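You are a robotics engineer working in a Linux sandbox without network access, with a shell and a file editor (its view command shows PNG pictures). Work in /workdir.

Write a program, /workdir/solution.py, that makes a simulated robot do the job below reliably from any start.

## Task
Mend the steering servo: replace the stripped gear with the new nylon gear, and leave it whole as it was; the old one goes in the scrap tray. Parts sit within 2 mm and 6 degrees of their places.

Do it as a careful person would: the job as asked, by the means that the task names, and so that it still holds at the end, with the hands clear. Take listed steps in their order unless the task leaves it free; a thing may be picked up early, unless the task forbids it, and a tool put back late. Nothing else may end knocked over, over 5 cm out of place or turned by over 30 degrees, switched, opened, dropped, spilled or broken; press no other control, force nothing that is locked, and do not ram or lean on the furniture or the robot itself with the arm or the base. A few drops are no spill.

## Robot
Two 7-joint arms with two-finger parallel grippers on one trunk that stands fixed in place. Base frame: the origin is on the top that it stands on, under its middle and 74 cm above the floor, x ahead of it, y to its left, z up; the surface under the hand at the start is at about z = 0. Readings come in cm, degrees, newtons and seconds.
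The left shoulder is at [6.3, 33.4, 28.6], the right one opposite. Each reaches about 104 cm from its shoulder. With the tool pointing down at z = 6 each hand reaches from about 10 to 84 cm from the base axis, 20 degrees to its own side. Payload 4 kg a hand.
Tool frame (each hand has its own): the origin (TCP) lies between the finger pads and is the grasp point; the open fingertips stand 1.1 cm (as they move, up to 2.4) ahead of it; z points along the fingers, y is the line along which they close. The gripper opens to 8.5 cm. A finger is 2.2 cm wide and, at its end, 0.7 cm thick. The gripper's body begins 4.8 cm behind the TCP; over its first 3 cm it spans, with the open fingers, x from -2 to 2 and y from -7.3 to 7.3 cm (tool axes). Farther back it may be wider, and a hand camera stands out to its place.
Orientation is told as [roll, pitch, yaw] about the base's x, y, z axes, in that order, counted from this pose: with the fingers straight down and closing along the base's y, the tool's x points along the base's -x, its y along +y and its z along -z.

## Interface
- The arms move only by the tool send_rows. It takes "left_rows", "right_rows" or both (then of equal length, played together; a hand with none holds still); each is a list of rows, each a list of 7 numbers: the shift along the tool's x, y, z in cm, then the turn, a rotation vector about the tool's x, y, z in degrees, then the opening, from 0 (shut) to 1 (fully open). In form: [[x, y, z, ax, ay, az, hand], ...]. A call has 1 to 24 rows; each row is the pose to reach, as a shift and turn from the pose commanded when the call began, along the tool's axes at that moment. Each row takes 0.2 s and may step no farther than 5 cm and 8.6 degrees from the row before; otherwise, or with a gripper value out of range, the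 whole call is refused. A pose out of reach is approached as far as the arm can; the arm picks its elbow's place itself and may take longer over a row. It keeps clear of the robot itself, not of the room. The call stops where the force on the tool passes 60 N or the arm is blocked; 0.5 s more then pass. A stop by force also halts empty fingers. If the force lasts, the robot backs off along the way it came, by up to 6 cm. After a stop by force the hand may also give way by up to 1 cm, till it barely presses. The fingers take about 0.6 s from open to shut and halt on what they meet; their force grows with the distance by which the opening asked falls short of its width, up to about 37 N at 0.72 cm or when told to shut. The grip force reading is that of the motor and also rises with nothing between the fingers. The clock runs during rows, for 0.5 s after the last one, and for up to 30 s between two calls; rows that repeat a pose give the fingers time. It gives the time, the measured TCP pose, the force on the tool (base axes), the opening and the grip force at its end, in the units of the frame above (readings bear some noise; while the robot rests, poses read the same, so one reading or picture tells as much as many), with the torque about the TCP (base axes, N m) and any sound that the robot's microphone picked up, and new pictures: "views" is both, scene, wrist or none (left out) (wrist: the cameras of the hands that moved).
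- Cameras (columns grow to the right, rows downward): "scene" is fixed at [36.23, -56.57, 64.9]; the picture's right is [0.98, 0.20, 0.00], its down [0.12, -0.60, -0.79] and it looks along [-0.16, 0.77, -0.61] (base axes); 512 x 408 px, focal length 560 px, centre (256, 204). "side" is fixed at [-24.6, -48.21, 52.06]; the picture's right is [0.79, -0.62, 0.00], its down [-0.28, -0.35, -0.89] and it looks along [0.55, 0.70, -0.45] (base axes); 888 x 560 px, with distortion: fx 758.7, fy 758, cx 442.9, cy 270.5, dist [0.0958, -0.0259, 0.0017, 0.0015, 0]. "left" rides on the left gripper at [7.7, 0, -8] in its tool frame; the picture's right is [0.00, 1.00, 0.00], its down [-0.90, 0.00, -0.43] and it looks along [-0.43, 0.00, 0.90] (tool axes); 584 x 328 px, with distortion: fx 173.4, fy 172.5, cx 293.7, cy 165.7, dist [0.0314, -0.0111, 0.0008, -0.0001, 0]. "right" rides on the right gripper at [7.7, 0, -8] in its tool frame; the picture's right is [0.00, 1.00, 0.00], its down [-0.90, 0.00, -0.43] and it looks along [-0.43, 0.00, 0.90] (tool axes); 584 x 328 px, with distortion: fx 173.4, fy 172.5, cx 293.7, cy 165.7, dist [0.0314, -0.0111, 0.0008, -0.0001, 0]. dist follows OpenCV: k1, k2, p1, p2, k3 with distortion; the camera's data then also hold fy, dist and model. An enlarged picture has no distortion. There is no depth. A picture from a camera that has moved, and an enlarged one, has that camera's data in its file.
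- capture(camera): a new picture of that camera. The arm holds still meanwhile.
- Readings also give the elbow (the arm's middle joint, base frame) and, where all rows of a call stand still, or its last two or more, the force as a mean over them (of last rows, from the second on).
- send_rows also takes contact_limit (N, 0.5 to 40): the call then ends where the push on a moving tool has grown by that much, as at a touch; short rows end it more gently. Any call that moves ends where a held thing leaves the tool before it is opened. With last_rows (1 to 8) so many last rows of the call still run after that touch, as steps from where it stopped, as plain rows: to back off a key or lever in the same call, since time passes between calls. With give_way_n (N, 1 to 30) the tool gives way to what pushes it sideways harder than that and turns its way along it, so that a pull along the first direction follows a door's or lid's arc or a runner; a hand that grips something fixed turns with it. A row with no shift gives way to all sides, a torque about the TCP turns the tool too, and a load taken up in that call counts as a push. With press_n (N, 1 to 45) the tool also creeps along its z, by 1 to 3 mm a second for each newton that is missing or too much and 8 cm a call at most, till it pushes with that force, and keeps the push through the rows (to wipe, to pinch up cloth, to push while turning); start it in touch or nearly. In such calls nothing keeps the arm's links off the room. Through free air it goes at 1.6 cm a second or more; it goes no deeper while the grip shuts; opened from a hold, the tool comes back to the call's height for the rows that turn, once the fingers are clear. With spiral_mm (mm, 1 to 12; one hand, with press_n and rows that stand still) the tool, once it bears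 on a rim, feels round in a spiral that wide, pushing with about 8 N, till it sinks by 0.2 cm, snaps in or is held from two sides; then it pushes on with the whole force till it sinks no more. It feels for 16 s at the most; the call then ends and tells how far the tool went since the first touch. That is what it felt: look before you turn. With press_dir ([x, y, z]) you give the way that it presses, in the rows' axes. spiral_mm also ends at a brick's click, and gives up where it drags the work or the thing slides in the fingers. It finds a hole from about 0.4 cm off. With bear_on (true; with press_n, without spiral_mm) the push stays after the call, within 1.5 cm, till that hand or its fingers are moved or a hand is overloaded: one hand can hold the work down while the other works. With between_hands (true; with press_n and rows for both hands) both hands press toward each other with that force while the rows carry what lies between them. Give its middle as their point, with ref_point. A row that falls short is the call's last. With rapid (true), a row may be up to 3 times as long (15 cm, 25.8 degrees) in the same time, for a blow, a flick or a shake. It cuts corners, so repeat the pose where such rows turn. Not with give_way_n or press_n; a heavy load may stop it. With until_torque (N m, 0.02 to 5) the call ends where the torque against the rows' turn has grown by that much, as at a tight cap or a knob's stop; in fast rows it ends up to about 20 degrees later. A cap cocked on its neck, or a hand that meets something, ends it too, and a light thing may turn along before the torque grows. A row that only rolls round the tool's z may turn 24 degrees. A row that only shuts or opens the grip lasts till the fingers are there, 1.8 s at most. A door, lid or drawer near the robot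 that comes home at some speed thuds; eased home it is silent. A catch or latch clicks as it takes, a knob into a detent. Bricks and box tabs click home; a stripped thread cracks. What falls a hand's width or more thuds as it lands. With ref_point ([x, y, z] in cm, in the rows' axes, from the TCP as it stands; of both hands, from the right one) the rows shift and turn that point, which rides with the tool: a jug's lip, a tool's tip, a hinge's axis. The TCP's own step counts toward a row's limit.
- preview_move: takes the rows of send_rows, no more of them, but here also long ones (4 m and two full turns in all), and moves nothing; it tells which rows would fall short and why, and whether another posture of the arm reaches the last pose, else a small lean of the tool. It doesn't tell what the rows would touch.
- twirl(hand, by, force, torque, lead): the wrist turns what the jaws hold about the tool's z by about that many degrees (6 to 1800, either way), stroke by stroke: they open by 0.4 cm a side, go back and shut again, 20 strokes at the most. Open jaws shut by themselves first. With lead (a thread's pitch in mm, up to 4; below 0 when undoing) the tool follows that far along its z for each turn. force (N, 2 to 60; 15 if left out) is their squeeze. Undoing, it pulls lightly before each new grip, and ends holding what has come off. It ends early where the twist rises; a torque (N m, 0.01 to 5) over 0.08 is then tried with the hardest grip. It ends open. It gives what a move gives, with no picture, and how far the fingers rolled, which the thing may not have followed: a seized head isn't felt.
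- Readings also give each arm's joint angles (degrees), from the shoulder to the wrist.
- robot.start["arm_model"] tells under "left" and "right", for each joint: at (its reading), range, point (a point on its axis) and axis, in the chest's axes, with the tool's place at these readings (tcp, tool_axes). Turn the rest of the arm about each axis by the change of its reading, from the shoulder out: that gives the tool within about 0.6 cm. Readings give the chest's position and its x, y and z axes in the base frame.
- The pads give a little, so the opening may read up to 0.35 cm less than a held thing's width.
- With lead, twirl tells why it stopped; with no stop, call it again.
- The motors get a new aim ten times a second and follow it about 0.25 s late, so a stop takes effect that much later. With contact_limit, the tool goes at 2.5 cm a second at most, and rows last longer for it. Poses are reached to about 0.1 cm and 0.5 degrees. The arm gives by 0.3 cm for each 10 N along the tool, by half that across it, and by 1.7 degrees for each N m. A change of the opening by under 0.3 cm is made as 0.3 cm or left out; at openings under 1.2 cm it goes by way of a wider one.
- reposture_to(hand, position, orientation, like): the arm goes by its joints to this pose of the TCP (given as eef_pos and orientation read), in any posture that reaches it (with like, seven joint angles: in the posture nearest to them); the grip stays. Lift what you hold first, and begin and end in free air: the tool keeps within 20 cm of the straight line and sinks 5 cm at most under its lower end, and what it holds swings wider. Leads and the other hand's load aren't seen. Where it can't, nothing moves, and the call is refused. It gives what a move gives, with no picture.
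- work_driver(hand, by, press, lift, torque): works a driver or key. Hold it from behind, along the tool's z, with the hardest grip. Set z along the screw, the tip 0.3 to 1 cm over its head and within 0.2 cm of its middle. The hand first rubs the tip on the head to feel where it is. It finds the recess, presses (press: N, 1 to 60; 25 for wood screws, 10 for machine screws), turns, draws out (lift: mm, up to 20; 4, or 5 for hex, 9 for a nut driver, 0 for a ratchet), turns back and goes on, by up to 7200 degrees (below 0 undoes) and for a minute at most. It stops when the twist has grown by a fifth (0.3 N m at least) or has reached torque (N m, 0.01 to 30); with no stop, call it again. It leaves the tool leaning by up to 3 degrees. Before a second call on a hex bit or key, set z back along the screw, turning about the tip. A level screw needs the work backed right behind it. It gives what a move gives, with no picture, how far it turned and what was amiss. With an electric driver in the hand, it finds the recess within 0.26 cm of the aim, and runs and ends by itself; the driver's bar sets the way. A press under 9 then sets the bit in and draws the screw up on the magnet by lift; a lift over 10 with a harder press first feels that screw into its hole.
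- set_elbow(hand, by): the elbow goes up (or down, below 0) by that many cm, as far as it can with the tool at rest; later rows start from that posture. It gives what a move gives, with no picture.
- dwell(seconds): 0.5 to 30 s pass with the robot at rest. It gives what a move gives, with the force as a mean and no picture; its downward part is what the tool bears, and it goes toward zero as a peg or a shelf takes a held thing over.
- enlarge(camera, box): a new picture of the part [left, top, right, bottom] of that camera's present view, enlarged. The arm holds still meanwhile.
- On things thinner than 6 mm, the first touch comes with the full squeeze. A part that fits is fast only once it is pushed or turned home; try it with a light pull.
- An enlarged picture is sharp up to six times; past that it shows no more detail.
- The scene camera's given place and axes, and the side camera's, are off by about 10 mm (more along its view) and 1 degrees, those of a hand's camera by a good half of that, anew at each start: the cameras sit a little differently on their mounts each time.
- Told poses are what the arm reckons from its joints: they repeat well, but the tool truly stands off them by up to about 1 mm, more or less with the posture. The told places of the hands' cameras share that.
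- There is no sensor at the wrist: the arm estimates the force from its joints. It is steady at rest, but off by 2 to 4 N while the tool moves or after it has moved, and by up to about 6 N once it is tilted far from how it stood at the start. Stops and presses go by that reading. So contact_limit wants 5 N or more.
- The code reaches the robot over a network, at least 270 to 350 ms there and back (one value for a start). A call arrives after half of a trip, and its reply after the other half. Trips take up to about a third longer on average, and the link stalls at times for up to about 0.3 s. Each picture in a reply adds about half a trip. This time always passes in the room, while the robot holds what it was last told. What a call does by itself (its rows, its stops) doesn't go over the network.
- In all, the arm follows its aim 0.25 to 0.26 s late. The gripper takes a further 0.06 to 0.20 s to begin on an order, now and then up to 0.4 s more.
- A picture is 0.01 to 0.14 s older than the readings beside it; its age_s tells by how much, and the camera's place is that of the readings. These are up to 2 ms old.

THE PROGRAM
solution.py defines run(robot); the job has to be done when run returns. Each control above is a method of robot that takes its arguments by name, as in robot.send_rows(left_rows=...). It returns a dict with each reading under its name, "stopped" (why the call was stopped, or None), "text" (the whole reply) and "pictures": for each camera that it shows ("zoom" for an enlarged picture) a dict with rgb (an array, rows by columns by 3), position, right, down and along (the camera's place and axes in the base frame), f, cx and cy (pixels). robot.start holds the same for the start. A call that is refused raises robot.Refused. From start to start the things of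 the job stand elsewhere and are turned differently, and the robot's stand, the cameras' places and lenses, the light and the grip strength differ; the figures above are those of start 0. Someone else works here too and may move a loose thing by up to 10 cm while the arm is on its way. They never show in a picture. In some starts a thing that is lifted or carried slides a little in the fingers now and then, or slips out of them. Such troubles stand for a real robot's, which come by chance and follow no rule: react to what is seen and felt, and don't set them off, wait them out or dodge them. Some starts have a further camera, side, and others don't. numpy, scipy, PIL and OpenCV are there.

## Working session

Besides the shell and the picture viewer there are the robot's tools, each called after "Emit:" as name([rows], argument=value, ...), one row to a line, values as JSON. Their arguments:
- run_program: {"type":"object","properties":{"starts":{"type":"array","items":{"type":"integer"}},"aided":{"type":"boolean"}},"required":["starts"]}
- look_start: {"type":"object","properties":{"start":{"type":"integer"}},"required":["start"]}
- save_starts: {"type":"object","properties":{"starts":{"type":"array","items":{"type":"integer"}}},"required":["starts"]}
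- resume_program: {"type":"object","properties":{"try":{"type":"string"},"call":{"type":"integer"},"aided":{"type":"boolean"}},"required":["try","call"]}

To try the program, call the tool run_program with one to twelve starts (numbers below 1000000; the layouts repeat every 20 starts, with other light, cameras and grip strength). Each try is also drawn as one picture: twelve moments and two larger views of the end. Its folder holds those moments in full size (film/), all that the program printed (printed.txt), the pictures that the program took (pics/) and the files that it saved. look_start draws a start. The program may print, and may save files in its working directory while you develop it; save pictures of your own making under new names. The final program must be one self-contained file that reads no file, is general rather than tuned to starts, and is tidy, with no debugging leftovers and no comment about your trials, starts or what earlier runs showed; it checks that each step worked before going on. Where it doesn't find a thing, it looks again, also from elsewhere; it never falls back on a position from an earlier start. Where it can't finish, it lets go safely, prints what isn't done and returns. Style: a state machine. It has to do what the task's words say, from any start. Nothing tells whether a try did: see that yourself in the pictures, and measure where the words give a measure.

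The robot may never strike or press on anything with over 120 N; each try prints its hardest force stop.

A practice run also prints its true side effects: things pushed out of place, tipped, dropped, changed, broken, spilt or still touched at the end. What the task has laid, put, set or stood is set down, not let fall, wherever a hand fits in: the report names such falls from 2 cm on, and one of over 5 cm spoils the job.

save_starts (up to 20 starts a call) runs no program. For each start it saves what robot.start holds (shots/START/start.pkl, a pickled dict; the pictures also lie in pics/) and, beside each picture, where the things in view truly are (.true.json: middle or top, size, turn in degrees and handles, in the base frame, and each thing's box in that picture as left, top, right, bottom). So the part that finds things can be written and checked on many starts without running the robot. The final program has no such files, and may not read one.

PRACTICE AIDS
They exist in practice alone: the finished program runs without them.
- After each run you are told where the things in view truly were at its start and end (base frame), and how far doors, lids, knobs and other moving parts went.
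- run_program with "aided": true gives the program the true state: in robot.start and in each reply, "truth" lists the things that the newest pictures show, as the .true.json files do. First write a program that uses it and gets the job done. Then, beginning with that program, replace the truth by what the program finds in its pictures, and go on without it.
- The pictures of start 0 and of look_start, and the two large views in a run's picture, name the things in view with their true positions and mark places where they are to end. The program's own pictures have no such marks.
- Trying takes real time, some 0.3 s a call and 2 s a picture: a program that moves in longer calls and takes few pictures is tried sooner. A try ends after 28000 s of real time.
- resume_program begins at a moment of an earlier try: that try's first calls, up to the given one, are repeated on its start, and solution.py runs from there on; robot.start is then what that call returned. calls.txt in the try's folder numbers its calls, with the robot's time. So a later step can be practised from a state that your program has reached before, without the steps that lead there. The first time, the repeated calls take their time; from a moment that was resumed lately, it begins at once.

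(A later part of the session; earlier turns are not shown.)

```bash
cd /workdir && cat src/40_hand.py
```

```text
# ---------------------------------------------------------------------------
# The hands.  A hand's frame is that of its tool, turned so that z points up.
# ---------------------------------------------------------------------------

FULL_OPENING = 8.5
JAW_PLAY = 1.1      # the fingers go round a part so much wider than it
SQUEEZE = 1.0       # and are told to close so much narrower
WRIST_HEIGHT = 31.0
ARM_SPAN = 70.0     # how far from the shoulder the wrist gets with ease
TRAVEL_HEIGHT = 14.0
TOUCH = 6.0


class Setback(Exception):
    """A step did not work as meant; the job goes on from what is known now."""


class Shortfall(Setback):
    """A hand did not get where it was sent."""


def fingertip(opening):
    """How far the fingertips stand ahead of the TCP."""
    return np.sqrt(32.7 - (opening / 2 - 0.6) ** 2) - 3.3


def finger_blocks(opening):
    tip, half = -fingertip(opening), opening / 2
    blocks = [Block((2.2, 7.0), 4.8, 9.0)]
    for side in (1, -1):
        blocks += [Block((1.1, 0.37), tip, tip + 3.8, (0, side * (half + 0.35))),
                   Block((0.8, 0.45), tip + 0.8, tip + 3.8, (0, side * (half + 1.15))),
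                   Block((1.5, 1.8), tip + 3.8, 4.8, (0, side * (half + 1.9)))]
    return blocks


def hand_points(*openings):
    """Points on the fingers at these openings, on the camera and on the wrist."""
    blocks = [Block((2.2, 2.5), 6.5, 11.0, (-7.7, 0)), Block(5.0, 9.0, WRIST_HEIGHT)]
    for opening in openings:
        blocks += finger_blocks(opening)
    return np.vstack([block.corners() for block in blocks])


class Hand:
    def __init__(self, robot, side):
        self.robot, self.side = robot, side
        self.reading = robot.start
        joints = robot.start["arm_model"][side]["point"]
        self.shoulder = vec(*robot.start["chest position"]) + joints[1]
        self.lens = View(robot.start["pictures"][side])
        self.camera = self.pose.inverse() @ self.lens.told
        self.mount, self.cast = Pose(), 0.0
        self.calibrated = False
        self.aim = self.pose
        self.asked = FULL_OPENING
        self.barred = []        # poses that the hand could not get to
        self.sounds = ""

    def read(self, name):
        return np.array(self.reading[f"{self.side}_{name}"], float)

    @property
    def pose(self):
        rotation = Rotation.from_euler("xyz", self.read("orientation"), degrees=True)
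        return Pose(self.read("eef_pos"), rotation.as_matrix())

    @property
    def opening(self):
        return float(self.read("grip_width"))

    @property
    def load(self):
        return -self.read("contact_force")[2]

    def twist(self, pose):
        """How far the wrist is rolled from the middle of its range."""
        return wrap(pose.yaw - bearing(pose.pos - self.shoulder) + 180)

    @property
    def roll(self):
        """The present twist, which may be more than half a turn."""
        joint = self.read("joint angles")[6] * (1 if self.side == "right" else -1)
        return joint + wrap(self.twist(self.aim) - joint)

    def strain(self, pose):
        """A cost that grows toward the ends of the arm's reach."""
        span = norm(pose.out(WRIST_HEIGHT * UP) - self.shoulder)
        return (0.7 * max(29 - span, 0, span - ARM_SPAN) + max(abs(self.twist(pose)) - 125, 0) / 8
                + pose.tilt / 10 + (max(pose.tilt - 20, 0) / 15) ** 2)

    def lifted(self, pose, height):
        """The pose at that height; high over the bench, it is drawn in to stay within reach."""
        pose = Pose(at_height(pose.pos, max(pose.pos[2], height)), pose.rot)
        arm = pose.out(WRIST_HEIGHT * UP) - self.shoulder
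        excess = norm(arm[:2]) - np.sqrt(max((ARM_SPAN + 1.5) ** 2 - arm[2] ** 2, 0))
        inward = max(excess, 0) if height > TRAVEL_HEIGHT + 1 else 0
        return pose.shifted(-inward * heading(bearing(arm)))

    def route(self, goal, step, turn_step=8.0):
        """Poses on the way to the goal that swing round the shoulder and spare the wrist."""
        twists = [self.roll, self.twist(goal)]
        if abs(twists[1] - twists[0]) > 345:
            twists[1] = twists[0] + wrap(twists[1] - twists[0])
        ends = [vec(norm((pose.pos - self.shoulder)[:2]), bearing(pose.pos - self.shoulder),
                    pose.pos[2], twist, *pose.lean)
                for pose, twist in zip((self.aim, goal), twists)]
        change = ends[1] - ends[0]
        arc = np.radians(change[1]) * max(ends[0][0], ends[1][0])
        turning = abs(change[1] + change[3]) + norm(change[4:])
        count = int(max(norm(vec(change[0], arc, change[2])) / step, turning / turn_step)) + 1
        return [Pose.of(at_height(self.shoulder + radius * heading(azimuth), z),
                        azimuth + twist - 180, lean)
                for radius, azimuth, z, twist, *lean in np.linspace(*ends, count + 1)[1:]]

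    def rows(self, poses):
        rows, turned = [], vec(0, 0, 0)
        for step in (self.aim.inverse() @ pose for pose in poses):
            short = turn_vector(step.rot)
            turned = min(short, short - 360 * unit(short), key=lambda way: norm(way - turned))
            rows.append([*POINTING_DOWN @ step.pos, *POINTING_DOWN @ turned,
                         self.asked / FULL_OPENING])
        return {f"{self.side}_rows": np.array(rows).tolist()}

    def reaches(self, goal, height):
        """Whether the arm can get to the goal by way of that height."""
        if not all(differ(goal, pose, 1.5, 12.0) for pose in self.barred):
            return False
        rows = self.rows([*self.route(self.lifted(goal, height), 12.0, 40.0), goal])
        if "every row is in reach" in self.robot.preview_move(**rows)["text"]:
            return True
        self.barred.append(goal)
        return False

    def send(self, poses, **options):
        """Plays the poses; says whether the call ran to its end."""
        for first in range(0, len(poses), 20):
            chunk = poses[first:first + 20]
            self.reading = self.robot.send_rows(**self.rows(chunk), **options)
            lines = self.reading["text"].splitlines()
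            self.sounds += "".join(line for line in lines if "heard" in line)
            self.aim = chunk[-1]
            if self.reading["stopped"] or norm(self.pose.pos - self.aim.pos) > 1.5:
                self.aim = self.pose
                if "left the tool" in (self.reading["stopped"] or ""):
                    raise Setback(f"something slipped out of the {self.side} hand")
                return False
        return True

    def move(self, goal, step=3.0):
        """Goes through free air to the goal."""
        for _ in range(2):
            if not self.send([*self.route(goal, step), goal]):
                break
            miss = np.r_[self.pose.pos - goal.pos, turn_vector(self.pose.rot @ goal.rot.T)]
            if norm(miss[:3]) < 0.3 and norm(miss[3:]) < 1.5:
                self.aim = nudged(goal, 0.3 * miss)
                return
            self.aim = self.pose
        self.barred.append(goal)
        raise Shortfall(f"the {self.side} hand did not get where it was sent")

    def rise(self, height, step=3.0):
        if self.aim.pos[2] < height - 0.3:
            self.move(self.lifted(self.aim, height), step)

    def travel(self, goal):
        """Goes to the goal, crossing the bench at the height of the higher end."""
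        self.rise(goal.pos[2])
        if goal.pos[2] < self.aim.pos[2] - 0.3:
            self.move(self.lifted(goal, self.aim.pos[2]))
        self.move(goal)

    def sink(self, depth, step, limit=TOUCH):
        """Goes straight down by that much, or till it touches; says whether it touched."""
        start, count = self.aim, int(depth / step) + 1
        poses = [start.shifted(-drop * UP) for drop in np.linspace(0, depth, count + 1)[1:]]
        if self.send(poses, contact_limit=limit):
            return False
        self.aim = Pose(at_height(start.pos, self.pose.pos[2]), start.rot)
        return True

    def press(self, force, slide=(0, 0, 0), **options):
        """Pushes down with that force, and may slide sideways; the push stays till it eases off."""
        shares = np.minimum(np.arange(1, 9) / 5, 1)
        self.send([self.aim.shifted(share * vec(*slide)) for share in shares], press_n=force,
                  press_dir=(POINTING_DOWN @ -self.aim.rot[2]).tolist(), **options)

    def ease_off(self):
        self.press(2)
        self.aim = Pose(self.pose.pos, self.aim.rot)

    def jaws(self, opening):
        opening = float(np.clip(opening, 0, FULL_OPENING))
        if abs(opening - self.asked) > 0.05:
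            self.asked = opening
            self.send([self.aim])

    def look(self, point=None, radius=None):
        """An enlarged picture of what lies within the radius of the point, or the whole view."""
        middle, half = self.lens.size / 2, self.lens.size / 2
        if point is not None:
            camera = self.pose @ self.camera @ self.mount
            distance = norm(point - camera.pos)
            depth = max(camera.into(point)[2], 1.0)
            half = half * np.clip(self.lens.f * radius * distance / depth ** 2 / half[1], 1 / 6, 1)
            middle = np.clip(self.lens.project(point, camera), half, self.lens.size - half)
        box = np.round([*middle - half, *middle + half]).astype(int).tolist()
        picture = self.robot.enlarge(camera=self.side, box=box)["pictures"]["zoom"]
        return View(picture, self.mount, [(self.pose, finger_blocks(self.opening))], self.cast)
```

```bash
cd /workdir && cat src/50_bench.py
```

```text
# ---------------------------------------------------------------------------
# What is known of the bench, and the choice of grasps and places
# ---------------------------------------------------------------------------

LEAFLET_FOOT = 12.0         # the leaflet stands at least so far from the board's middle line
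LEAFLET_LEAN = 0.6
WALL = 31.0                 # and the wall so far
TRUNK = 9.0                 # the radius of the robot's foot
PIN_LEAN = 26.0             # how far the hand may lean when it sets a part on a pin
MOST_LEAN = 63              # and how far at all
HOPELESS = 100.0
TRAY_CREEP = (24.0, 48.0)   # a tray that has crept round by this much is turned back
TRAY_TURN = 20.0


@dataclass
class Plan:
    grasp: Pose     # the hand, in the frame of the part
    width: float    # the part's, between the fingers
    berth: Pose     # where the part is to end, in the upright frame of its host or of the base
    lift: float     # how far short of that the hand has to stop, for the fingers' sake


class Bench:
    def __init__(self):
        self.board = None
        self.leaflet = 0.0, 0.0
        self.servo = Thing("servo", servo_model())
        self.tray = Thing("scrap tray", tray_model(), Handling(0 * UP, 0.5, Grip(2.1, 0.32, 0.6)))
        self.peg = Thing("peg", peg_model())
        gear = Handling(DECK * UP, 1.7, Grip(0.7, 2.3, 0.48), pitch=10.0, alike=30.0)
        self.nylon = Thing("nylon gear", gear_model((245, 243, 231)), gear)
        self.stripped = Thing("stripped gear", gear_model((114, 86, 56)), gear)
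        self.output = Thing("output gear", output_gear_model(), Handling(
            vec(PIN_SPACING, 0, DECK), 1.35, Grip(1.28, 2.3, 0.6), pitch=10.0))
        self.cover = Thing("gear cover", cover_model(), Handling(
            vec(-0.2, 0, 4.08), 3.6, Grip(1.5, 3.5, 1.0),
            spare=Grip(1.3, 8.02, 1.0, spin=90.0), snaps=True))
        self.horn = Thing("servo horn", horn_model(), Handling(
            vec(PIN_SPACING, 0, 6.79), 0.9, Grip(1.04, 2.58, 0.72),
            spare=Grip(0.25, 1.28, 0.45, floor=0.58), pitch=45.0))
        self.parts = [self.horn, self.cover, self.output, self.stripped, self.nylon]
        self.things = [self.servo, self.tray, self.peg, *self.parts]
        for part in self.parts[:-1]:
            part.host, part.place = self.servo, part.home
        self.spoilt_spots = []
        self.tray_at_first = None

    def ends(self):
        """Each part with the place where it is to end, in the order of the work."""
        return [(self.stripped, self.tray),
                *((part, self.servo) for part in (self.nylon, self.output, self.cover, self.horn))]

    def next_step(self):
        """The part that is to move next, and its new host; with no host it goes on the board."""
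        steps = [(part, host) for part, host in self.ends() if part.host is not host]
        if self.nylon.host is not self.servo:
            aside = {self.output: self.peg, self.stripped: self.tray}
            steps = [(part, aside.get(part)) for part in self.seated()] + steps
        if not steps:
            return self.tray if self.tray_turn() else None, None
        strays = [(part, None) for part in self.parts
                  if part is not steps[0][0] and self.in_the_way(part)]
        return (strays + steps)[0]

    def tray_turn(self):
        """How far to turn the tray back; one that is tipped over the board's edge may creep."""
        first, now = self.tray_at_first, self.tray.pose
        angle = wrap(first.yaw - now.yaw, 180)
        crept = norm(first.pos - now.pos) < 4.5 and TRAY_CREEP[0] < abs(angle) < TRAY_CREEP[1]
        return np.copysign(TRAY_TURN, angle) if crept else 0.0

    def has_pin(self, host):
        return host in (self.servo, self.peg)

    def lost(self):
        return [thing for thing in self.things if not thing.place]

    def doubt(self, point):
        """Forgets the places of the loose parts near the point."""
        for part in self.parts:
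            if part.place and not part.host and norm(part.middle - point) < part.model.radius + 6:
                part.lose()

    def seated(self):
        return [part for part in self.parts if part.host is self.servo]

    def appearance(self, thing):
        """The thing's model; that of the servo takes in the parts that sit in it."""
        model = thing.model
        for part in self.seated() if thing is self.servo else ():
            shapes = (shape.plus(part.model.plain, part.home.pos)
                      for shape in (model.plain, model.outline, model.detail))
            model = Model(*shapes, part.model.colour if part is self.cover else model.colour)
        return model

    def solids(self, near, without=()):
        return [(thing.pose, thing.model.blocks) for thing in self.things
                if thing.pose and thing not in without and norm(thing.pose.pos - near) < 22]

    def ground(self, points):
        inside = (np.abs(self.board.into(points)[..., :2]) < BOARD_HALF).all(-1)
        return BOARD_TOP * inside

    def supports(self, point):
        """The heights of the surfaces on which a part near the point may lie."""
        around = at_height(point, 0) + 1.5 * heading(np.arange(0, 360, 90))
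        heights = set(self.ground(around))
        for thing in (self.servo, self.tray, self.cover):
            for block in thing.model.blocks[:3] if thing.pose else ():
                top = thing.pose.out(block.centre + block.half * UP)[2]
                if block.distance(thing.pose.into(at_height(point, top))) < 1.0:
                    heights.add(round(top, 1))
        return sorted(heights)

    def propped(self, view, rim, yaw):
        """The tray, flat or tipped over the board's edge, where the view shows its rim's middle."""
        pixel, top = view.project(rim), self.tray.model.height * UP
        base = grid(*(np.linspace(-half, half, 17) for half in TRAY_RIM[:2]), 0.0).reshape(-1, 3)
        base = base @ turn(yaw * UP).T
        pose = Pose.of(at_height(rim, BOARD_TOP / 2), yaw)
        for _ in range(2):
            place = view.ground(pixel, pose.out(top)[2]) - pose.rot @ top
            x, y, z = linprog(UP, -base - UP, -self.ground(place + base), bounds=(None, None)).x
            pose = Pose.of(at_height(place, z), yaw, np.degrees(vec(y, -x, 0)))
        return view.slid(pose.shifted(rim - pose.out(top)), rim, z)

    def in_sight(self, thing, view, point):
        """The point; for a part, where its line of sight meets the top of a tall thing, if any."""
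        ray = point + np.arange(12, 0, -0.2)[:, None] * unit(view.pose.pos - point)
        near = [block.distance(frame.into(ray)) < 0.8
                for frame, blocks in self.solids(point) for block in blocks]
        hits = ray[np.any(near, 0) & (ray[:, 2] > 5)]
        return hits[0] if len(hits) and thing in self.parts else point

    def promise(self, thing, view, point):
        """How likely the thing is to be at a spot of its colour."""
        foot = view.ground(view.project(point), BOARD_TOP)
        taken = not view.clear(foot[None], self.solids(foot, [thing]))[0]
        off_limits = self.room(at_height(point, 0)) < 0 or norm(foot[:2]) < TRUNK
        far = 0.0 if thing.last_seen is None else norm((point - thing.last_seen)[:2])
        return np.exp(-far / 20) * (0.25 if taken else 1.0) * (0.15 if off_limits else 1.0)

    def mistaken(self, part, view, pose, cover):
        """Whether what fits as the part is something else, going by its place and its colour."""
        wheels = [other.pose.out(other.handling.grip.height * UP) for other in self.parts
                  if other.pose and other.model.round and other is not part]
        wheels += [self.servo.pose.out(BRASS_GEAR)] if self.servo.pose else []
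        if part.model.round and any(norm(pose.out(part.handling.grip.height * UP) - wheel) < 1.0
                                    for wheel in wheels):
            return True
        if part.pose and (isinstance(part.host, Hand) or norm(pose.pos - part.pose.pos) < 1.0):
            return False
        body = pose.out(part.model.core)
        shown = view.clear(body, cover)
        hull = pose.out(part.model.hull)
        buried = any(block.distance(frame.into(hull)).min() < -0.55
                     for frame, blocks in cover for block in blocks)
        if shown.mean() < 0.4 or buried:
            return True
        seen, wanted = np.median(view.colours(body[None, shown])[0], 0), tint(part.model.colour)
        return norm((seen - wanted)[:2]) > 0.24 + 0.4 * norm(wanted[:2])

    def lying(self, thing, view, point):
        """Every way in which the thing may lie where the view shows the point."""
        if thing is self.tray:
            outward = self.board.rot @ (np.sign(self.board.into(point)) * vec(1, 1, 0))
            return [self.propped(view, point + shift * outward, yaw)
                    for shift in (-1.0, 1.0) for yaw in range(0, 180, 6)]
        model, turns = thing.model, []
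        for tilt in {*model.tilts, *[90] * (thing in self.parts)}:
            flat = tilt in (0, 180)
            step = 6 if not model.round else 360 if flat else 24
            hinges = (0,) if flat or model.round else (0, 90, 180, 270)
            turns += [turn(yaw * UP) @ turn(tilt * heading(hinge))
                      for yaw in range(0, 360, step) for hinge in hinges]
        heights = self.supports(point) if thing in self.parts else [BOARD_TOP]
        guesses = []
        for pose in (model.lying(rot, height * UP) for rot in turns for height in heights):
            middle = pose.out(model.middle)
            guesses.append(pose.shifted(view.ground(view.project(point), middle[2]) - middle))
        if heights[-1] > BOARD_TOP:
            guesses += tumbled(model, view, point, self.solids(point, [thing]))
        return guesses

    def level(self, part, pose):
        """The height of the seat or the surface on which the part stands upright, if it does."""
        seats = (self.servo, part.home.pos), (self.peg, PEG_SHOULDER * UP)
        places = [host.pose.out(seat) for host, seat in seats if host.pose]
        places.append(at_height(pose.pos, self.ground(pose.pos)))
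        heights = [place[2] for place in places if norm(place - pose.pos) < 0.35]
        return heights[0] if heights and pose.tilt < 5 else None

    def settle(self, thing, pose):
        """Notes the thing's pose, and what it sits in or on."""
        if thing is self.servo and thing.pose and not differ(pose, thing.pose, 0.25, 1.2):
            pose = pose.spun(0.6 * wrap(thing.pose.yaw - pose.yaw))     # mean of the last looks
        thing.put(Pose(pose.pos) if thing is self.peg else pose)
        if thing is self.tray:
            self.tray_at_first = self.tray_at_first or pose
        if thing not in self.parts:
            return
        if self.servo.pose:
            off = (self.servo.pose @ thing.home).inverse() @ pose
            spin = 0.0 if thing.model.round else off.yaw
            if norm(off.pos) < 0.18 and off.tilt < 4 and abs(spin) < 4:
                thing.put(pose, self.servo)
        if self.peg.pose and norm(self.peg.pose.into(pose.pos) - PEG_SHOULDER * UP) < 0.4:
            thing.put(pose, self.peg)
        if self.tray.pose:
            inside = self.tray.pose.into(thing.middle)
            if (np.abs(inside[:2]) < TRAY_RIM[:2]).all() and inside[2] < 2.0:
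                thing.put(pose, self.tray)

    def in_the_way(self, part):
        """Whether a loose part lies on the servo or close beside it, or a good one in the tray."""
        if part.host or not part.pose:
            return part.host is self.tray and part is not self.stripped
        corners = self.servo.pose.into(part.pose.out(part.model.corners))
        return Block((5.0, 3.6), 0, 12).distance(corners).min() < 0

    def room(self, points):
        """How far the points stay from the leaflet and the wall behind it."""
        x, y, z = self.board.into(points).T
        foot = np.maximum(self.leaflet[0] + self.leaflet[1] * x - 0.8, LEAFLET_FOOT)
        return (np.minimum(foot + LEAFLET_LEAN * z, WALL) - y).min()

    def crowding(self, points, without=()):
        """A cost that grows as the points come near anything, or stray low over unknown ground."""
        solids = self.solids(at_height(points[points[:, 2].argmin()], 0), without)
        solids.append((self.board, [Block(BOARD_HALF, 0, BOARD_TOP)]))
        low = points[points[:, 2] < TRAVEL_HEIGHT - 2]
        gaps = [self.room(points) / 3, points[:, 2].min()]
        for frame, blocks in solids if len(low) else ():
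            local = frame.into(low)
            gaps += [block.distance(local).min() for block in blocks]
        gaps = np.array(gaps)
        tight = 1.5 * (np.maximum(1.4 - gaps, 0) ** 2).sum() + HOPELESS * (gaps.min() < 0.02)
        lowest = self.board.into(low[low[:, 2] < 9])[:, :2]
        astray = (np.abs(lowest) - BOARD_HALF - 6).max(initial=0)
        return tight + astray / 2

    def free_spots(self, part, hands):
        """The roomiest places on the board, handy to the servo, that the hands can reach."""
        reach = BOARD_HALF - part.model.radius - 1.5
        xs, ys = (np.arange(-half, half, 0.5) for half in reach)
        points = self.board.out(grid(xs, ys, BOARD_TOP)).reshape(-1, 3)
        gap = np.full(len(points), 5.0 + part.model.radius)
        for thing in self.things:
            if thing.pose and thing is not part and not isinstance(thing.host, Hand):
                frame, half = thing.model.footprint(thing.pose)
                gap = np.minimum(gap, Block(half, -20, 20).distance(frame.into(points)))
        for spot in self.spoilt_spots:
            gap = np.minimum(gap, norm(points - spot) + part.model.radius - 3)
        if part is self.horn and self.cover.host is self.servo:
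            for reserved in self.free_spots(self.cover, hands)[:1]:
                gap = np.minimum(gap, norm(points - reserved) - self.cover.model.radius)
        cost = 0.08 * norm(points - (self.servo.pose or self.board).pos) - gap
        for hand in hands:
            cost += 0.5 * np.maximum(30 - norm((points - hand.shoulder)[:, :2]), 0)
        free, found = gap > part.model.radius, []
        while free.any() and len(found) < 2:
            found.append(points[free][cost[free].argmin()])
            free &= norm(points - found[-1]) > 5
        return found

    def berths(self, part, host, places, hold):
        """The poses in which the part, so held, may be left on that host, each with a cost."""
        if part is self.tray:
            return [(0.0, part.pose.spun(self.tray_turn()))]
        if host is self.servo:
            home = self.servo.pose @ part.home
            return [(2.0 * bool(spin % part.handling.alike), home.spun(spin))
                    for spin in np.arange(0, 360, part.handling.pitch)]
        berths = []
        for tilt in (0,) if host is self.peg else part.model.tilts:
            no_gain = tilt > max(part.pose.tilt - 20, 0) and not isinstance(part.host, Hand)
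            cost = 0.0 if host else tilt / 15 + 40 * no_gain
            for pitch in {tilt, -tilt % 360}:
                lean = least_turn(hold.rot[2], turn((0, pitch, 0)) @ UP)
                if norm(lean) <= MOST_LEAN:
                    pose = part.model.lying(turn(lean) @ hold.rot.T, 0 * UP)
                    berths += [(cost + rank, place @ pose) for rank, place in places]
        return berths

    def stances(self, part, grip):
        """Frames at the grip, as upright as may be, along whose y the fingers can close."""
        pose = part.pose
        if part is self.tray:
            return [pose @ Pose.of(at_height(TRAY_RIM * heading(wall), grip.height), wall + spin)
                    for wall in range(0, 360, 90) for spin in (90, -90)]
        if not part.model.round:
            spins = grip.spin + vec(0, 180)
        elif pose.tilt < TIPPED:
            spins = np.arange(0, 360, 10) - part.home.yaw
        elif pose.tilt < 180 - TIPPED:
            spins = bearing(pose.rot[2]) + vec(0, 15, -15, 30, -30, 180, 195, 165, 210, 150)
        else:
            spins = np.arange(0, 360, 30)
        lines = [line for line in heading(spins + 90) @ pose.rot.T if abs(line[2]) < 0.5]
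        return [Pose(pose.out(grip.height * UP), np.stack([x, y, np.cross(x, y)], 1))
                for y in lines for x in [unit(np.cross(y, UP))]]

    def grasps(self, part, grip):
        """The poses in which a hand may take the part by that grip, each with a cost."""
        pose, fingers = part.pose, finger_blocks(grip.width)
        tips = np.vstack([fingers[1].corners(), fingers[4].corners()])
        floors = (UP, part.model.bottom(pose) + grip.floor), (pose.axis, pose.pos @ pose.axis + 0.2)
        leans = range(-MOST_LEAN, MOST_LEAN + 1, 7) if self.tipped(part) else (0, 12, -12, 22, -22)
        grasps = []
        for frame, lean in product(self.stances(part, grip), leans):
            frame, options = frame @ Pose(rot=turn((0, lean, 0))), []
            for shift in (0, 0.4, -0.4, 0.75, -0.75):
                grasp = frame @ Pose((shift, 0, fingertip(grip.width) - grip.depth))
                lift = max([0.0] + [(level - (grasp.out(tips) @ up).min()) / (grasp.axis @ up)
                                    for up, level in floors if grasp.axis @ up > 0.4])
                if lift < grip.depth - 0.1:
                    cost = 1.2 * abs(shift) + 4 * lift + 8 * abs(frame.rot[2, 1])
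                    options.append((cost, grasp.shifted(lift * grasp.axis)))
            grasps += cheapest(options)[:1 if self.tipped(part) else 3]
        return grasps

    def tipped(self, part):
        return part is not self.tray and part.pose.tilt > TIPPED

    def plan(self, hand, part, host, hands):
        """The best way for the hand to take the part to the host, or None if there is none."""
        held, on_pin = part.host is hand, self.has_pin(host)
        if held:
            width, grasps = hand.asked + SQUEEZE, [(0.0, hand.pose)]
        else:
            for grip in filter(None, (part.handling.grip, part.handling.spare)):
                width, grasps = grip.width, self.grasps(part, grip)
                if grasps:
                    break
        points, known = hand_points(width, part.clear_opening(width)), {}

        def judge(pose):
            """The cost of having the hand there, and its twist."""
            key = (*np.round(pose.pos, 1), *np.round(pose.rot[:2].ravel() * 30))
            if key not in known:
                crowding = self.crowding(pose.out(points), [part])
                known[key] = hand.strain(pose) + crowding, hand.twist(pose)
            return known[key]

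        def next_cost(berth):
            """What it will cost to take up again a part that is left tipped."""
            place, lean = berth.out(part.model.middle) + 2 * UP, 40 * unit(berth.lean)
            poses = [Pose.of(place, bearing(berth.axis) + spin, lean) for spin in (0, 180)]
            return sum(min(judge(pose)[0], 40) for pose in poses) / 2

        if host:
            spots = [host.pose.out((PEG_SHOULDER if host is self.peg else TRAY_FLOOR + 0.4) * UP)]
        else:
            spots = self.free_spots(part, hands)
        places = [(rank, Pose.of(spot, yaw))
                  for rank, spot in enumerate(spots) for yaw in range(0, 360, 20)]
        if on_pin:
            lifts = (0.0, 0.3, 0.6) if held and not part.handling.snaps else (0.0,)
        else:
            lifts = (0.0, 0.3, 0.6, 0.9) if held or self.tipped(part) else (0.0,)
        twist, options = hand.roll, []
        if not held:
            grasps = [(extra + judge(grasp)[0] + abs(judge(grasp)[1] - twist) / 150, grasp)
                      for extra, grasp in grasps]
        for grasp_cost, grasp in cheapest(grasps)[:160]:
            hold, twist = part.pose.inverse() @ grasp, hand.twist(grasp)
            for extra, berth in self.berths(part, host, places, hold):
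                if not host and part is not self.tray and berth.tilt > TIPPED:
                    extra += next_cost(berth) / 2
                for lift in lifts:
                    goal = berth.shifted(lift * UP) @ hold
                    if not on_pin or goal.tilt < PIN_LEAN:
                        cost, goal_twist = judge(goal)
                        total = grasp_cost + extra + 4 * lift + cost + abs(goal_twist - twist) / 150
                        options.append((total, grasp, goal, Plan(hold, width, berth, lift)))
        for _, grasp, goal, way in cheapest(options):
            if (held or hand.reaches(grasp, TRAVEL_HEIGHT)) and hand.reaches(goal, TRAVEL_HEIGHT):
                way.berth = host.pose.upright.inverse() @ way.berth if host else way.berth
                return way
        return None


def cheapest(options):
    """The options that are not hopeless, by their cost, which is their first item."""
    fair = [option for option in options if option[0] < HOPELESS]
    return sorted(fair, key=lambda option: option[0])
```

```bash
cd /workdir && sed -n 1,290p src/60_machine.py
```

```text
# ---------------------------------------------------------------------------
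# The job
# ---------------------------------------------------------------------------

CAMERAS = "right", "left", "scene", "side"
LOOK_HEIGHT = 20.0
OVERVIEW_HEIGHT = 28.0
REST_HEIGHT = 45.0
SEATED = 0.28               # a part that stops less than this short of its seat is in it
MOST_TAPS = 8
SNAP_FORCES = (26, 32, 38)
HEAVY = 5.5                 # more load than this is no loose part
MOST_SPOTS = 8              # tried for a part that has to be set down at the end
MOST_SETBACKS = 25
MOST_STATES = 320

# Where the hand stands to look for a thing: x and y in the board's frame, and the wrist's twist.
OUTLOOKS = (4, -3, None), (14, -6, 70), (-10, -4, -70), (18, -8, -70), (0, -8, 70), (-18, -6, 0)


class State(Enum):
    SURVEY = auto()         # find the board, and move the other hand out of the way
    CHOOSE = auto()         # decide what comes next
    SEARCH = auto()         # find a thing whose place is not known
    CALIBRATE = auto()      # learn how the camera sits on the working hand
    PLAN = auto()           # choose the grasp and the place to go
    SWAP = auto()           # let the other hand take over the work
    APPROACH = auto()       # go over the part and measure it
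    GRASP = auto()          # take it and draw it free
    CARRY = auto()          # bring it over its place and measure that
    ALIGN = auto()          # hold it just over its place and measure it again
    LAY = auto()            # lower it till it lies on the board or in the tray
    INSERT = auto()         # or lower it onto its pin, again and again where it is caught
    FEEL = auto()           # feel for its seat under a light push
    VERIFY = auto()         # see that it is seated, before it is let go
    SNAP = auto()           # press the cover till it snaps home
    STRAIGHTEN = auto()     # turn the tray back, if it has crept round
    RELEASE = auto()        # let go, and see that it is where it should be
    INSPECT = auto()        # look over the finished work
    RECOVER = auto()        # get clear after a setback
    ABANDON = auto()        # set down what is in the hand
    WITHDRAW = auto()       # take the hand away
    REPORT = auto()
    DONE = auto()


AFTER_SETBACK = {State.SURVEY: State.WITHDRAW, State.RECOVER: State.CHOOSE,
                 State.ABANDON: State.WITHDRAW, State.WITHDRAW: State.REPORT}


class Stuck(Exception):
    """The job cannot go on."""


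class Repair:
    def __init__(self, robot):
        self.robot = robot
        self.bench = Bench()
        self.hand, self.other = Hand(robot, "right"), Hand(robot, "left")
        self.part = self.host = self.way = None     # what goes where (no host: the board), and how
        self.handled = set()
        self.swaps = 0                              # since a part was last moved

    def run(self):
        state, setbacks, count = State.SURVEY, 0, 0
        while state is not State.DONE:
            count += 1
            try:
                if state is State.CHOOSE and (setbacks > MOST_SETBACKS or count > MOST_STATES):
                    raise Stuck("too many attempts")
                state = getattr(self, state.name.lower())()
            except (Setback, self.robot.Refused) as setback:
                print(f"{state.name}: {setback}")
                setbacks += 1
                state = AFTER_SETBACK.get(state, State.RECOVER)
            except Stuck as reason:
                print(f"{state.name}: {reason}")
                state = State.ABANDON

    # -- the states

    def survey(self):
        pictures = self.robot.start["pictures"]
        views = [View(pictures[name]) for name in CAMERAS if name in pictures]
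        self.bench.board = next(filter(None, map(find_board, views)), None)
        for azimuth in (50, 30, 70):
            if not self.bench.board:
                point = at_height(self.hand.shoulder + 42 * heading(azimuth), REST_HEIGHT)
                self.hand.travel(Pose.of(point, azimuth - 120))
                self.bench.board = find_board(self.hand.look())
        if not self.bench.board:
            raise Stuck("the repair board is nowhere to be seen")
        self.rest(self.other)
        return State.CHOOSE

    def choose(self):
        if self.bench.servo.pose and not self.hand.calibrated:
            return State.CALIBRATE
        if self.bench.lost():
            return State.SEARCH
        if not self.holding():
            self.part, self.host = self.bench.next_step()
        return State.PLAN if self.part else State.INSPECT

    def search(self):
        bench, thing = self.bench, self.bench.lost()[0]
        if thing.last_seen is not None and self.find_at(thing, thing.last_seen):
            return State.CHOOSE
        model, tried = bench.appearance(thing), []
        for x, y, twist in OUTLOOKS:
            self.stand(bench.board.out((x, y, 0)), OVERVIEW_HEIGHT, twist)
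            view = self.hand.look()
            bench.board = find_board(view) or bench.board
            self.hand.cast = view.cast = colour_cast(view, bench.board)
            bench.leaflet = max(bench.leaflet, find_leaflet(view, bench.board))
            places = []
            for strength, point in spots(view, bench.board, model, BOARD_TOP + 0.6 * model.height):
                tries = sum(norm(point - other) < 2.5 for other in tried)
                places.append((-strength * bench.promise(thing, view, point) / (1 + tries), point))
            for _, point in cheapest(places)[:3]:
                if self.find_at(thing, bench.in_sight(thing, view, point)):
                    return State.CHOOSE
                tried.append(point)
        raise Stuck(f"the {thing.name} is nowhere to be seen")

    def calibrate(self):
        bench, hand, servo = self.bench, self.hand, self.bench.servo
        model, cover = bench.appearance(servo), bench.solids(servo.middle, [servo, *bench.seated()])
        views, sightings, misfit = [], [], 0.0
        first = np.copysign(110, hand.roll)
        for count, twist in enumerate(np.linspace(first, -first, 5)):
            self.stand(servo.pose.pos, TRAVEL_HEIGHT + 6 * (count % 2), twist)
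            views.append(hand.look(servo.middle, model.radius + 2))
            for view in views:
                view.pose = view.told @ hand.mount
            sightings = [sight(model, view, servo.pose, cover) for view in views]
            sightings = list(filter(None, sightings))
            if sightings:
                hand.mount, pose, misfit = solve_mount(sightings)
                servo.put(pose)
        if len(sightings) < 4 or misfit > 0.15:
            hand.mount = Pose()
            servo.lose()
            raise Setback(f"the views of the {hand.side} camera do not agree")
        hand.calibrated = True
        return State.CHOOSE

    def plan(self):
        bench, held = self.bench, self.holding()
        hosts = [self.host]
        if held and self.part is bench.output:
            hosts.append(bench.peg)
        if held or self.swaps or self.host is bench.peg or bench.tipped(self.part):
            hosts.append(None)
        for host in dict.fromkeys(hosts):
            hands = [self.hand] if host is self.host else [self.hand, self.other]
            self.way = bench.plan(self.hand, self.part, host, hands)
            if self.way:
                self.host = host
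                return State.CARRY if held else State.APPROACH
        if held or self.swaps > 2:
            raise Stuck(f"there is no way to move the {self.part.name}")
        return State.SWAP

    def swap(self):
        self.rest(self.hand)
        self.hand, self.other = self.other, self.hand
        self.hand.barred = []
        self.swaps += 1
        if self.swaps == 2 and not self.bench.has_pin(self.part.host):
            self.part.lose()
        return State.CHOOSE

    def approach(self):
        hand, part = self.hand, self.part
        planned = part.pose
        self.go(self.grasp_pose(), TRAVEL_HEIGHT)
        hand.jaws(part.clear_opening(self.way.width))
        self.measure_with_host(part)
        if not differ(part.pose, planned) and self.grasp_pose().pos[2] < TRAVEL_HEIGHT - 7:
            hand.move(self.grasp_pose().shifted(4 * UP))
            self.measure(part)
        return State.CHOOSE if differ(part.pose, planned) else State.GRASP

    def grasp(self):
        hand, part = self.hand, self.part
        goal, width = self.grasp_pose(), self.way.width
        if not self.gets_down_to(goal):
            hand.barred.append(goal)
            self.bench.doubt(goal.pos)
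            raise Setback(f"the fingers met something on their way to the {part.name}")
        hand.jaws(width - SQUEEZE)
        self.handled.add(part)
        if abs(hand.opening - width) > 0.25:
            part.lose()
            raise Setback(f"the fingers did not close on the {part.name}")
        if part is self.bench.tray:
            return State.STRAIGHTEN
        pose, host = part.pose, part.host
        part.put(pose, hand)
        if host and part.handling.snaps and not self.comes_free():
            part.put(pose, host)
            raise Setback(f"the {part.name} does not come free")
        hand.rise(goal.pos[2] + part.handling.entry + 0.4, 0.25)
        hand.rise(TRAVEL_HEIGHT, 1.5)
        return State.CARRY

    def carry(self):
        planned = self.berth_pose()
        self.bring_near()
        if self.host:
            self.measure(self.host)
        self.measure(self.part)
        if not self.host and not self.spot_is_free():
            raise Setback("the spot on the board is not free")
        moved = differ(self.berth_pose(), planned, 1.5, 8.0)
        slid = differ(self.part.place.inverse(), self.way.grasp, 0.5, 5.0)
        return State.CHOOSE if moved or slid else State.ALIGN

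    def align(self):
        hand, part, bench = self.hand, self.part, self.bench
        entries = {bench.servo: part.handling.entry, bench.peg: PEG_ENTRY}
        hover = (entries.get(self.host, 2.4) + 0.6 - self.way.lift) * UP
        planned = self.set_pose()
        hand.move(planned.shifted(hover), 1.5)
        self.keep_hold()
        self.measure(part)
        if differ(self.set_pose(), planned):
            raise Setback(f"the {part.name} slid in the fingers")
        hand.move(self.set_pose().shifted(hover), 0.3)
        hand.sounds = ""
        return State.INSERT if self.host in entries else State.LAY

    def lay(self):
        hand, lift = self.hand, self.way.lift
        rocks = bool(self.host) and self.host.pose.tilt > 3
        touched = hand.sink(self.gap() - 0.4, 0.2)
        if not touched and not rocks:
            touched = hand.sink(0.4 if lift else 2.4, 0.12)
        self.keep_hold()
        if not (touched or rocks or lift) or self.gap() > 0.8:
            raise Setback(f"the {self.part.name} did not come to rest in its place")
        return State.RELEASE

    def insert(self):
        hand, goal, misses = self.hand, self.set_pose(), []
        for _ in range(MOST_TAPS):
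            if misses:
                hand.move(goal.shifted(likeliest_offset(misses) + (self.gap() + 0.45) * UP), 0.15)
            hand.sink(self.gap() + (0.0 if self.way.lift else 0.6), 0.12)
            self.keep_hold()
            if self.gap() < SEATED:
                return State.VERIFY
            misses.append(at_height(hand.pose.pos - goal.pos, 0))
        return State.FEEL

    def feel(self):
        hand = self.hand
        hand.press(8)
        for _ in range(2):
            if self.gap() > SEATED - 0.1:
                hand.press(10, spiral_mm=3)
                hand.press(8, at_height(self.set_pose().pos - hand.pose.pos, 0))
        hand.ease_off()
        self.keep_hold()
        return State.VERIFY

    def verify(self):
        part = self.part
        if "snap" in self.hand.sounds:
            return State.RELEASE
        if self.gap() > SEATED:
            raise Setback(f"the {part.name} stopped {self.gap():.1f} cm short of its seat")
        self.measure(part)
        if differ(part.pose, self.berth_pose().shifted(self.way.lift * UP), angle=10.0):
            raise Setback(f"the {part.name} came down beside its seat")
        snaps = part.handling.snaps and self.host is self.bench.servo
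        return State.SNAP if snaps else State.RELEASE

    def snap(self):
        for force in SNAP_FORCES:
            if "snap" not in self.hand.sounds:
                self.hand.press(force)
        self.hand.ease_off()
        if "snap" not in self.hand.sounds and self.comes_free():
            raise Setback(f"the {self.part.name} did not snap home")
        return State.RELEASE
```

```bash
cd /workdir && sed -n 290,560p src/60_machine.py
```

```text
    def straighten(self):
        hand, tray = self.hand, self.bench.tray
        goal = hand.aim.swung(self.bench.tray_turn() * tray.pose.axis, tray.pose.pos)
        hand.rise(hand.aim.pos[2] + tray.handling.entry, 0.2)
        hand.move(goal.shifted(tray.handling.entry * UP), 0.2)
        hand.move(goal.shifted(0.2 * UP), 0.2)
        return State.RELEASE

    def release(self):
        hand, part = self.hand, self.part
        part.put(self.berth_pose(), self.host)
        hand.jaws(part.clear_opening(self.way.width))
        hand.rise(hand.aim.pos[2] + 2.5, 0.6)
        hand.rise(TRAVEL_HEIGHT)
        self.measure_with_host(part)
        if self.host and part.host is not self.host:
            raise Setback(f"the {part.name} is not where it should be")
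        self.swaps, hand.barred = 0, []
        return State.CHOOSE

    def inspect(self):
        bench = self.bench
        self.hand.jaws(FULL_OPENING)
        for things in ((bench.tray, bench.stripped), (bench.servo, bench.cover, bench.horn)):
            self.stand(things[0].pose.pos, TRAVEL_HEIGHT + 2)
            for thing in things:
                self.measure(thing)
        return State.CHOOSE if bench.next_step()[0] else State.WITHDRAW

    def recover(self):
        hand = self.hand
        if not self.holding():
            hand.jaws(max(hand.asked, hand.opening + JAW_PLAY * (hand.opening > hand.asked + 0.3)))
        hand.aim = hand.pose
        hand.rise(TRAVEL_HEIGHT, 0.5)
        return State.CHOOSE

    def abandon(self):
        hand = self.hand
        for _ in range(MOST_SPOTS if self.holding() else 0):
            self.host, self.way = None, self.bench.plan(hand, self.part, None, [hand])
            if not self.way:
                break
            self.bring_near()
            if self.spot_is_free():
                self.go(self.set_pose(), hand.aim.pos[2])
                break
        return State.WITHDRAW

    def withdraw(self):
        hand = self.hand
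        if self.holding():
            hand.sink(hand.aim.pos[2], 0.2)
            self.part.lose()
            hand.jaws(hand.opening + JAW_PLAY)
        hand.rise(TRAVEL_HEIGHT, 1.0)
        hand.rise(OVERVIEW_HEIGHT)
        return State.REPORT

    def report(self):
        undone = [f"the {part.name} is not in the {host.name}" for part, host in self.bench.ends()
                  if part.host is not host]
        print("Not done: " + "; ".join(undone) if undone else "The servo is mended.")
        return State.DONE

    # -- moving

    def grasp_pose(self):
        return self.part.pose @ self.way.grasp

    def berth_pose(self):
        return self.host.pose.upright @ self.way.berth if self.host else self.way.berth

    def set_pose(self):
        return self.berth_pose().shifted(self.way.lift * UP) @ self.part.place.inverse()

    def gap(self):
        """How far the part in the hand is above its place."""
        return self.hand.pose.pos[2] - self.set_pose().pos[2]

    def go(self, pose, height):
        """Brings the hand over the pose, to that height."""
        try:
            self.hand.travel(Pose(at_height(pose.pos, height), pose.rot))
        except Shortfall:
            self.hand.barred.append(pose)
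            raise

    def gets_down_to(self, goal):
        """Lowers the open fingers to the goal; says whether nothing was in their way."""
        try:
            self.hand.move(goal.shifted(2.5 * UP), 1.0)
        except Shortfall:
            return False
        return not self.hand.sink(2.5, 0.3) or self.hand.pose.pos[2] < goal.pos[2] + 0.15

    def bring_near(self):
        """Carries the part to where the camera sees its place past it."""
        radius = self.part.model.radius
        self.keep_hold()
        hanging = radius if max(self.part.pose.tilt, self.berth_pose().tilt) > 45 else 0.0
        self.go(self.set_pose() @ Pose((radius - 1.2, 0, 0)), TRAVEL_HEIGHT + hanging)
        self.keep_hold()

    def stand(self, point, height, twist=None):
        """Brings the hand over the point, or as near as it can get, for a look."""
        hand, options = self.hand, []
        twist = np.clip(hand.roll, -170, 170) if twist is None else twist
        points = hand_points(FULL_OPENING)
        for offset in (vec(0, 0, 0), *(7 * heading(np.arange(0, 360, 60)))):
            place = at_height(point + offset, height)
            for roll in (twist, *range(-120, 121, 30)):
                pose = Pose.of(place, bearing(place - hand.shoulder) + roll - 180)
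                cost = hand.strain(pose) + self.bench.crowding(pose.out(points), [self.part])
                options.append((cost + norm(offset) / 4 + abs(roll - twist) / 60, pose))
        for _, pose in cheapest(options):
            if hand.reaches(pose, hand.aim.pos[2]):
                self.go(pose, height)
                return True
        return False

    def rest(self, hand):
        """Lifts the hand and swings it away from the board, clear of the wall."""
        board, options = self.bench.board, []
        hand.rise(LOOK_HEIGHT)
        twist, points = np.clip(hand.roll, -120, 120), hand_points(FULL_OPENING)
        for azimuth in range(-75, 76, 15):
            place = at_height(hand.shoulder + 25 * heading(azimuth), REST_HEIGHT)
            pose = Pose.of(place, azimuth + twist - 180)
            room = [self.bench.room(step.out(points)) for step in hand.route(pose, 5.0, 20.0)]
            if min(room) > min(room[0], 4.0) - 1.0 and room[-1] > 3.0:
                options.append((-Block(BOARD_HALF, 0, 100).distance(board.into(place)), pose))
        for _, pose in cheapest(options):
            if hand.reaches(pose, REST_HEIGHT):
                return hand.move(pose)

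    def holding(self):
        """Whether the part is in the hand; one that has left it is lost."""
        hand, part = self.hand, self.part
        if part and part.host is hand and hand.opening < hand.asked + SQUEEZE - 0.4:
            part.lose()
        return bool(part) and part.host is hand

    def keep_hold(self):
        if not self.holding():
            raise Setback(f"the {self.part.name} left the fingers")

    def comes_free(self):
        """Pulls at the part; one that is fast to the servo is lowered again."""
        hand, start = self.hand, self.hand.aim
        hand.sounds = ""
        hand.rise(start.pos[2] + 1.25, 0.25)
        if "pop" in hand.sounds or hand.load < HEAVY:
            return True
        hand.move(start, 0.25)
        return False

    # -- looking

    def fit(self, thing, view, guesses, radius):
        """Fits the thing to the view and notes its place; says whether it was there."""
        bench = self.bench
        model = bench.appearance(thing)
        inside = bench.seated() if thing is bench.servo else []
        cover = bench.solids(guesses[0].pos, [thing, *inside])
        flat = thing in (bench.servo, bench.peg) and self.hand.calibrated
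        view = view.yellow_outline() if thing is bench.tray else view
        fit = locate(model, view, guesses, radius, FLAT if flat else FREE, cover)
        if thing is bench.tray and fit.pose:
            guess = bench.propped(view, fit.pose.out(model.height * UP), fit.pose.yaw)
            propped = locate(model, view, [guess], 0.6, PROPPED, cover)
            close = propped.pose and propped.pose.angle_to(fit.pose) < 8
            fit = propped if close and propped.share > 0.7 * fit.share else fit
        if fit.share < SURE_FIT or fit.pinning < PINNED * (1 if thing.pose else 2):
            return False
        if thing in bench.parts:
            return self.note_part(thing, view, thing.steadied(fit.pose), cover)
        bench.settle(thing, fit.pose)
        return True

    def note_part(self, part, view, pose, cover):
        """Notes a part's place, sharpened by what it lies on; says whether it was that part."""
        bench, model = self.bench, part.model
        if bench.mistaken(part, view, pose, cover):
            return False
        if part.host is self.hand:
            part.put(pose, self.hand)
            return True
        level = bench.level(part, pose)
        if level is not None:
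            middle = pose.out(part.handling.grip.height * UP)
            upright = view.slid(pose.swung(-pose.lean, middle), middle, level)
            pose = refine(model.detail, view, upright, FLAT, FINE_STAGES, cover).pose
        elif pose.tilt > TIPPED:
            middle = pose.out(model.middle)
            hover = min(model.bottom(pose) - vec(*bench.supports(middle)), key=abs)
            pose = view.slid(pose, middle, pose.pos[2] - hover) if abs(hover) < 0.45 else pose
        bench.settle(part, pose)
        if part.host is bench.servo and part not in self.handled and model.round:
            part.home = Pose.of(part.handling.seat, part.place.yaw)
            bench.nylon.home = bench.stripped.home
        return True

    def measure(self, thing):
        """Looks closely at a thing, where it is believed to be."""
        pose, middle = thing.pose, thing.middle
        view = self.hand.look(middle, thing.model.radius + 1.0)
        if thing is not self.bench.tray and self.fit(thing, view, [pose], 0.6):
            return
        if thing.host is self.hand:
            axes, grip = self.hand.pose.rot, pose.out(thing.handling.grip.height * UP)
            guesses = [pose.swung(axes @ vec(roll, pitch, 0), grip)
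                       for roll in range(-24, 25, 8) for pitch in range(-40, 41, 8)]
            if not self.fit(thing, view, guesses, 1.5) and self.bench.has_pin(self.host):
                self.host = None
                raise Setback(f"the {thing.name} cannot be made out in the fingers")
        elif not self.fit(thing, view, self.bench.lying(thing, view, middle), 2.0):
            thing.lose()
            raise Setback(f"the {thing.name} is not where it was")

    def measure_with_host(self, part):
        """Measures a part, after what it sits in; the peg cannot be seen under its gear."""
        if part.host and part.host is not self.bench.peg:
            self.measure(part.host)
        self.measure(part)

    def find_at(self, thing, point):
        if not self.stand(point, LOOK_HEIGHT):
            return False
        view = self.hand.look(point, thing.model.radius + 3.0)
        return self.fit(thing, view, self.bench.lying(thing, view, point), 2.5)

    def spot_is_free(self):
        """Looks whether the board is bare where the part is to be set down."""
        bench, step = self.bench, 0.2
        spot, half = self.part.model.footprint(self.berth_pose())
        view = self.hand.look(spot.pos, self.part.model.radius + 2.0)
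        points = spot.out(grid(*(np.arange(-h, h, step) for h in half + 0.5), 0.0))
        shown = view.shows(points, bench.solids(spot.pos))
        taken = np.uint8(shown & ~bluish(view.colours(points)))
        if cv2.erode(taken, np.ones((3, 3)), borderValue=0).sum() * step ** 2 < 0.6:
            return True
        bench.spoilt_spots.append(spot.pos)
        return False


def likeliest_offset(misses):
    """Where a seat is most likely to be, given the offsets at which a part has missed it."""
    steps = np.linspace(-0.3, 0.3, 41)
    offsets = grid(steps, steps, 0.0).reshape(-1, 3)
    odds = np.exp(-0.5 * (norm(offsets) / 0.09) ** 2)
    for miss in misses:
        odds *= 1 - 0.8 * np.exp(-0.5 * (norm(offsets - miss) / 0.05) ** 2)
    return offsets[odds.argmax()]


def run(robot):
    Repair(robot).run()
```

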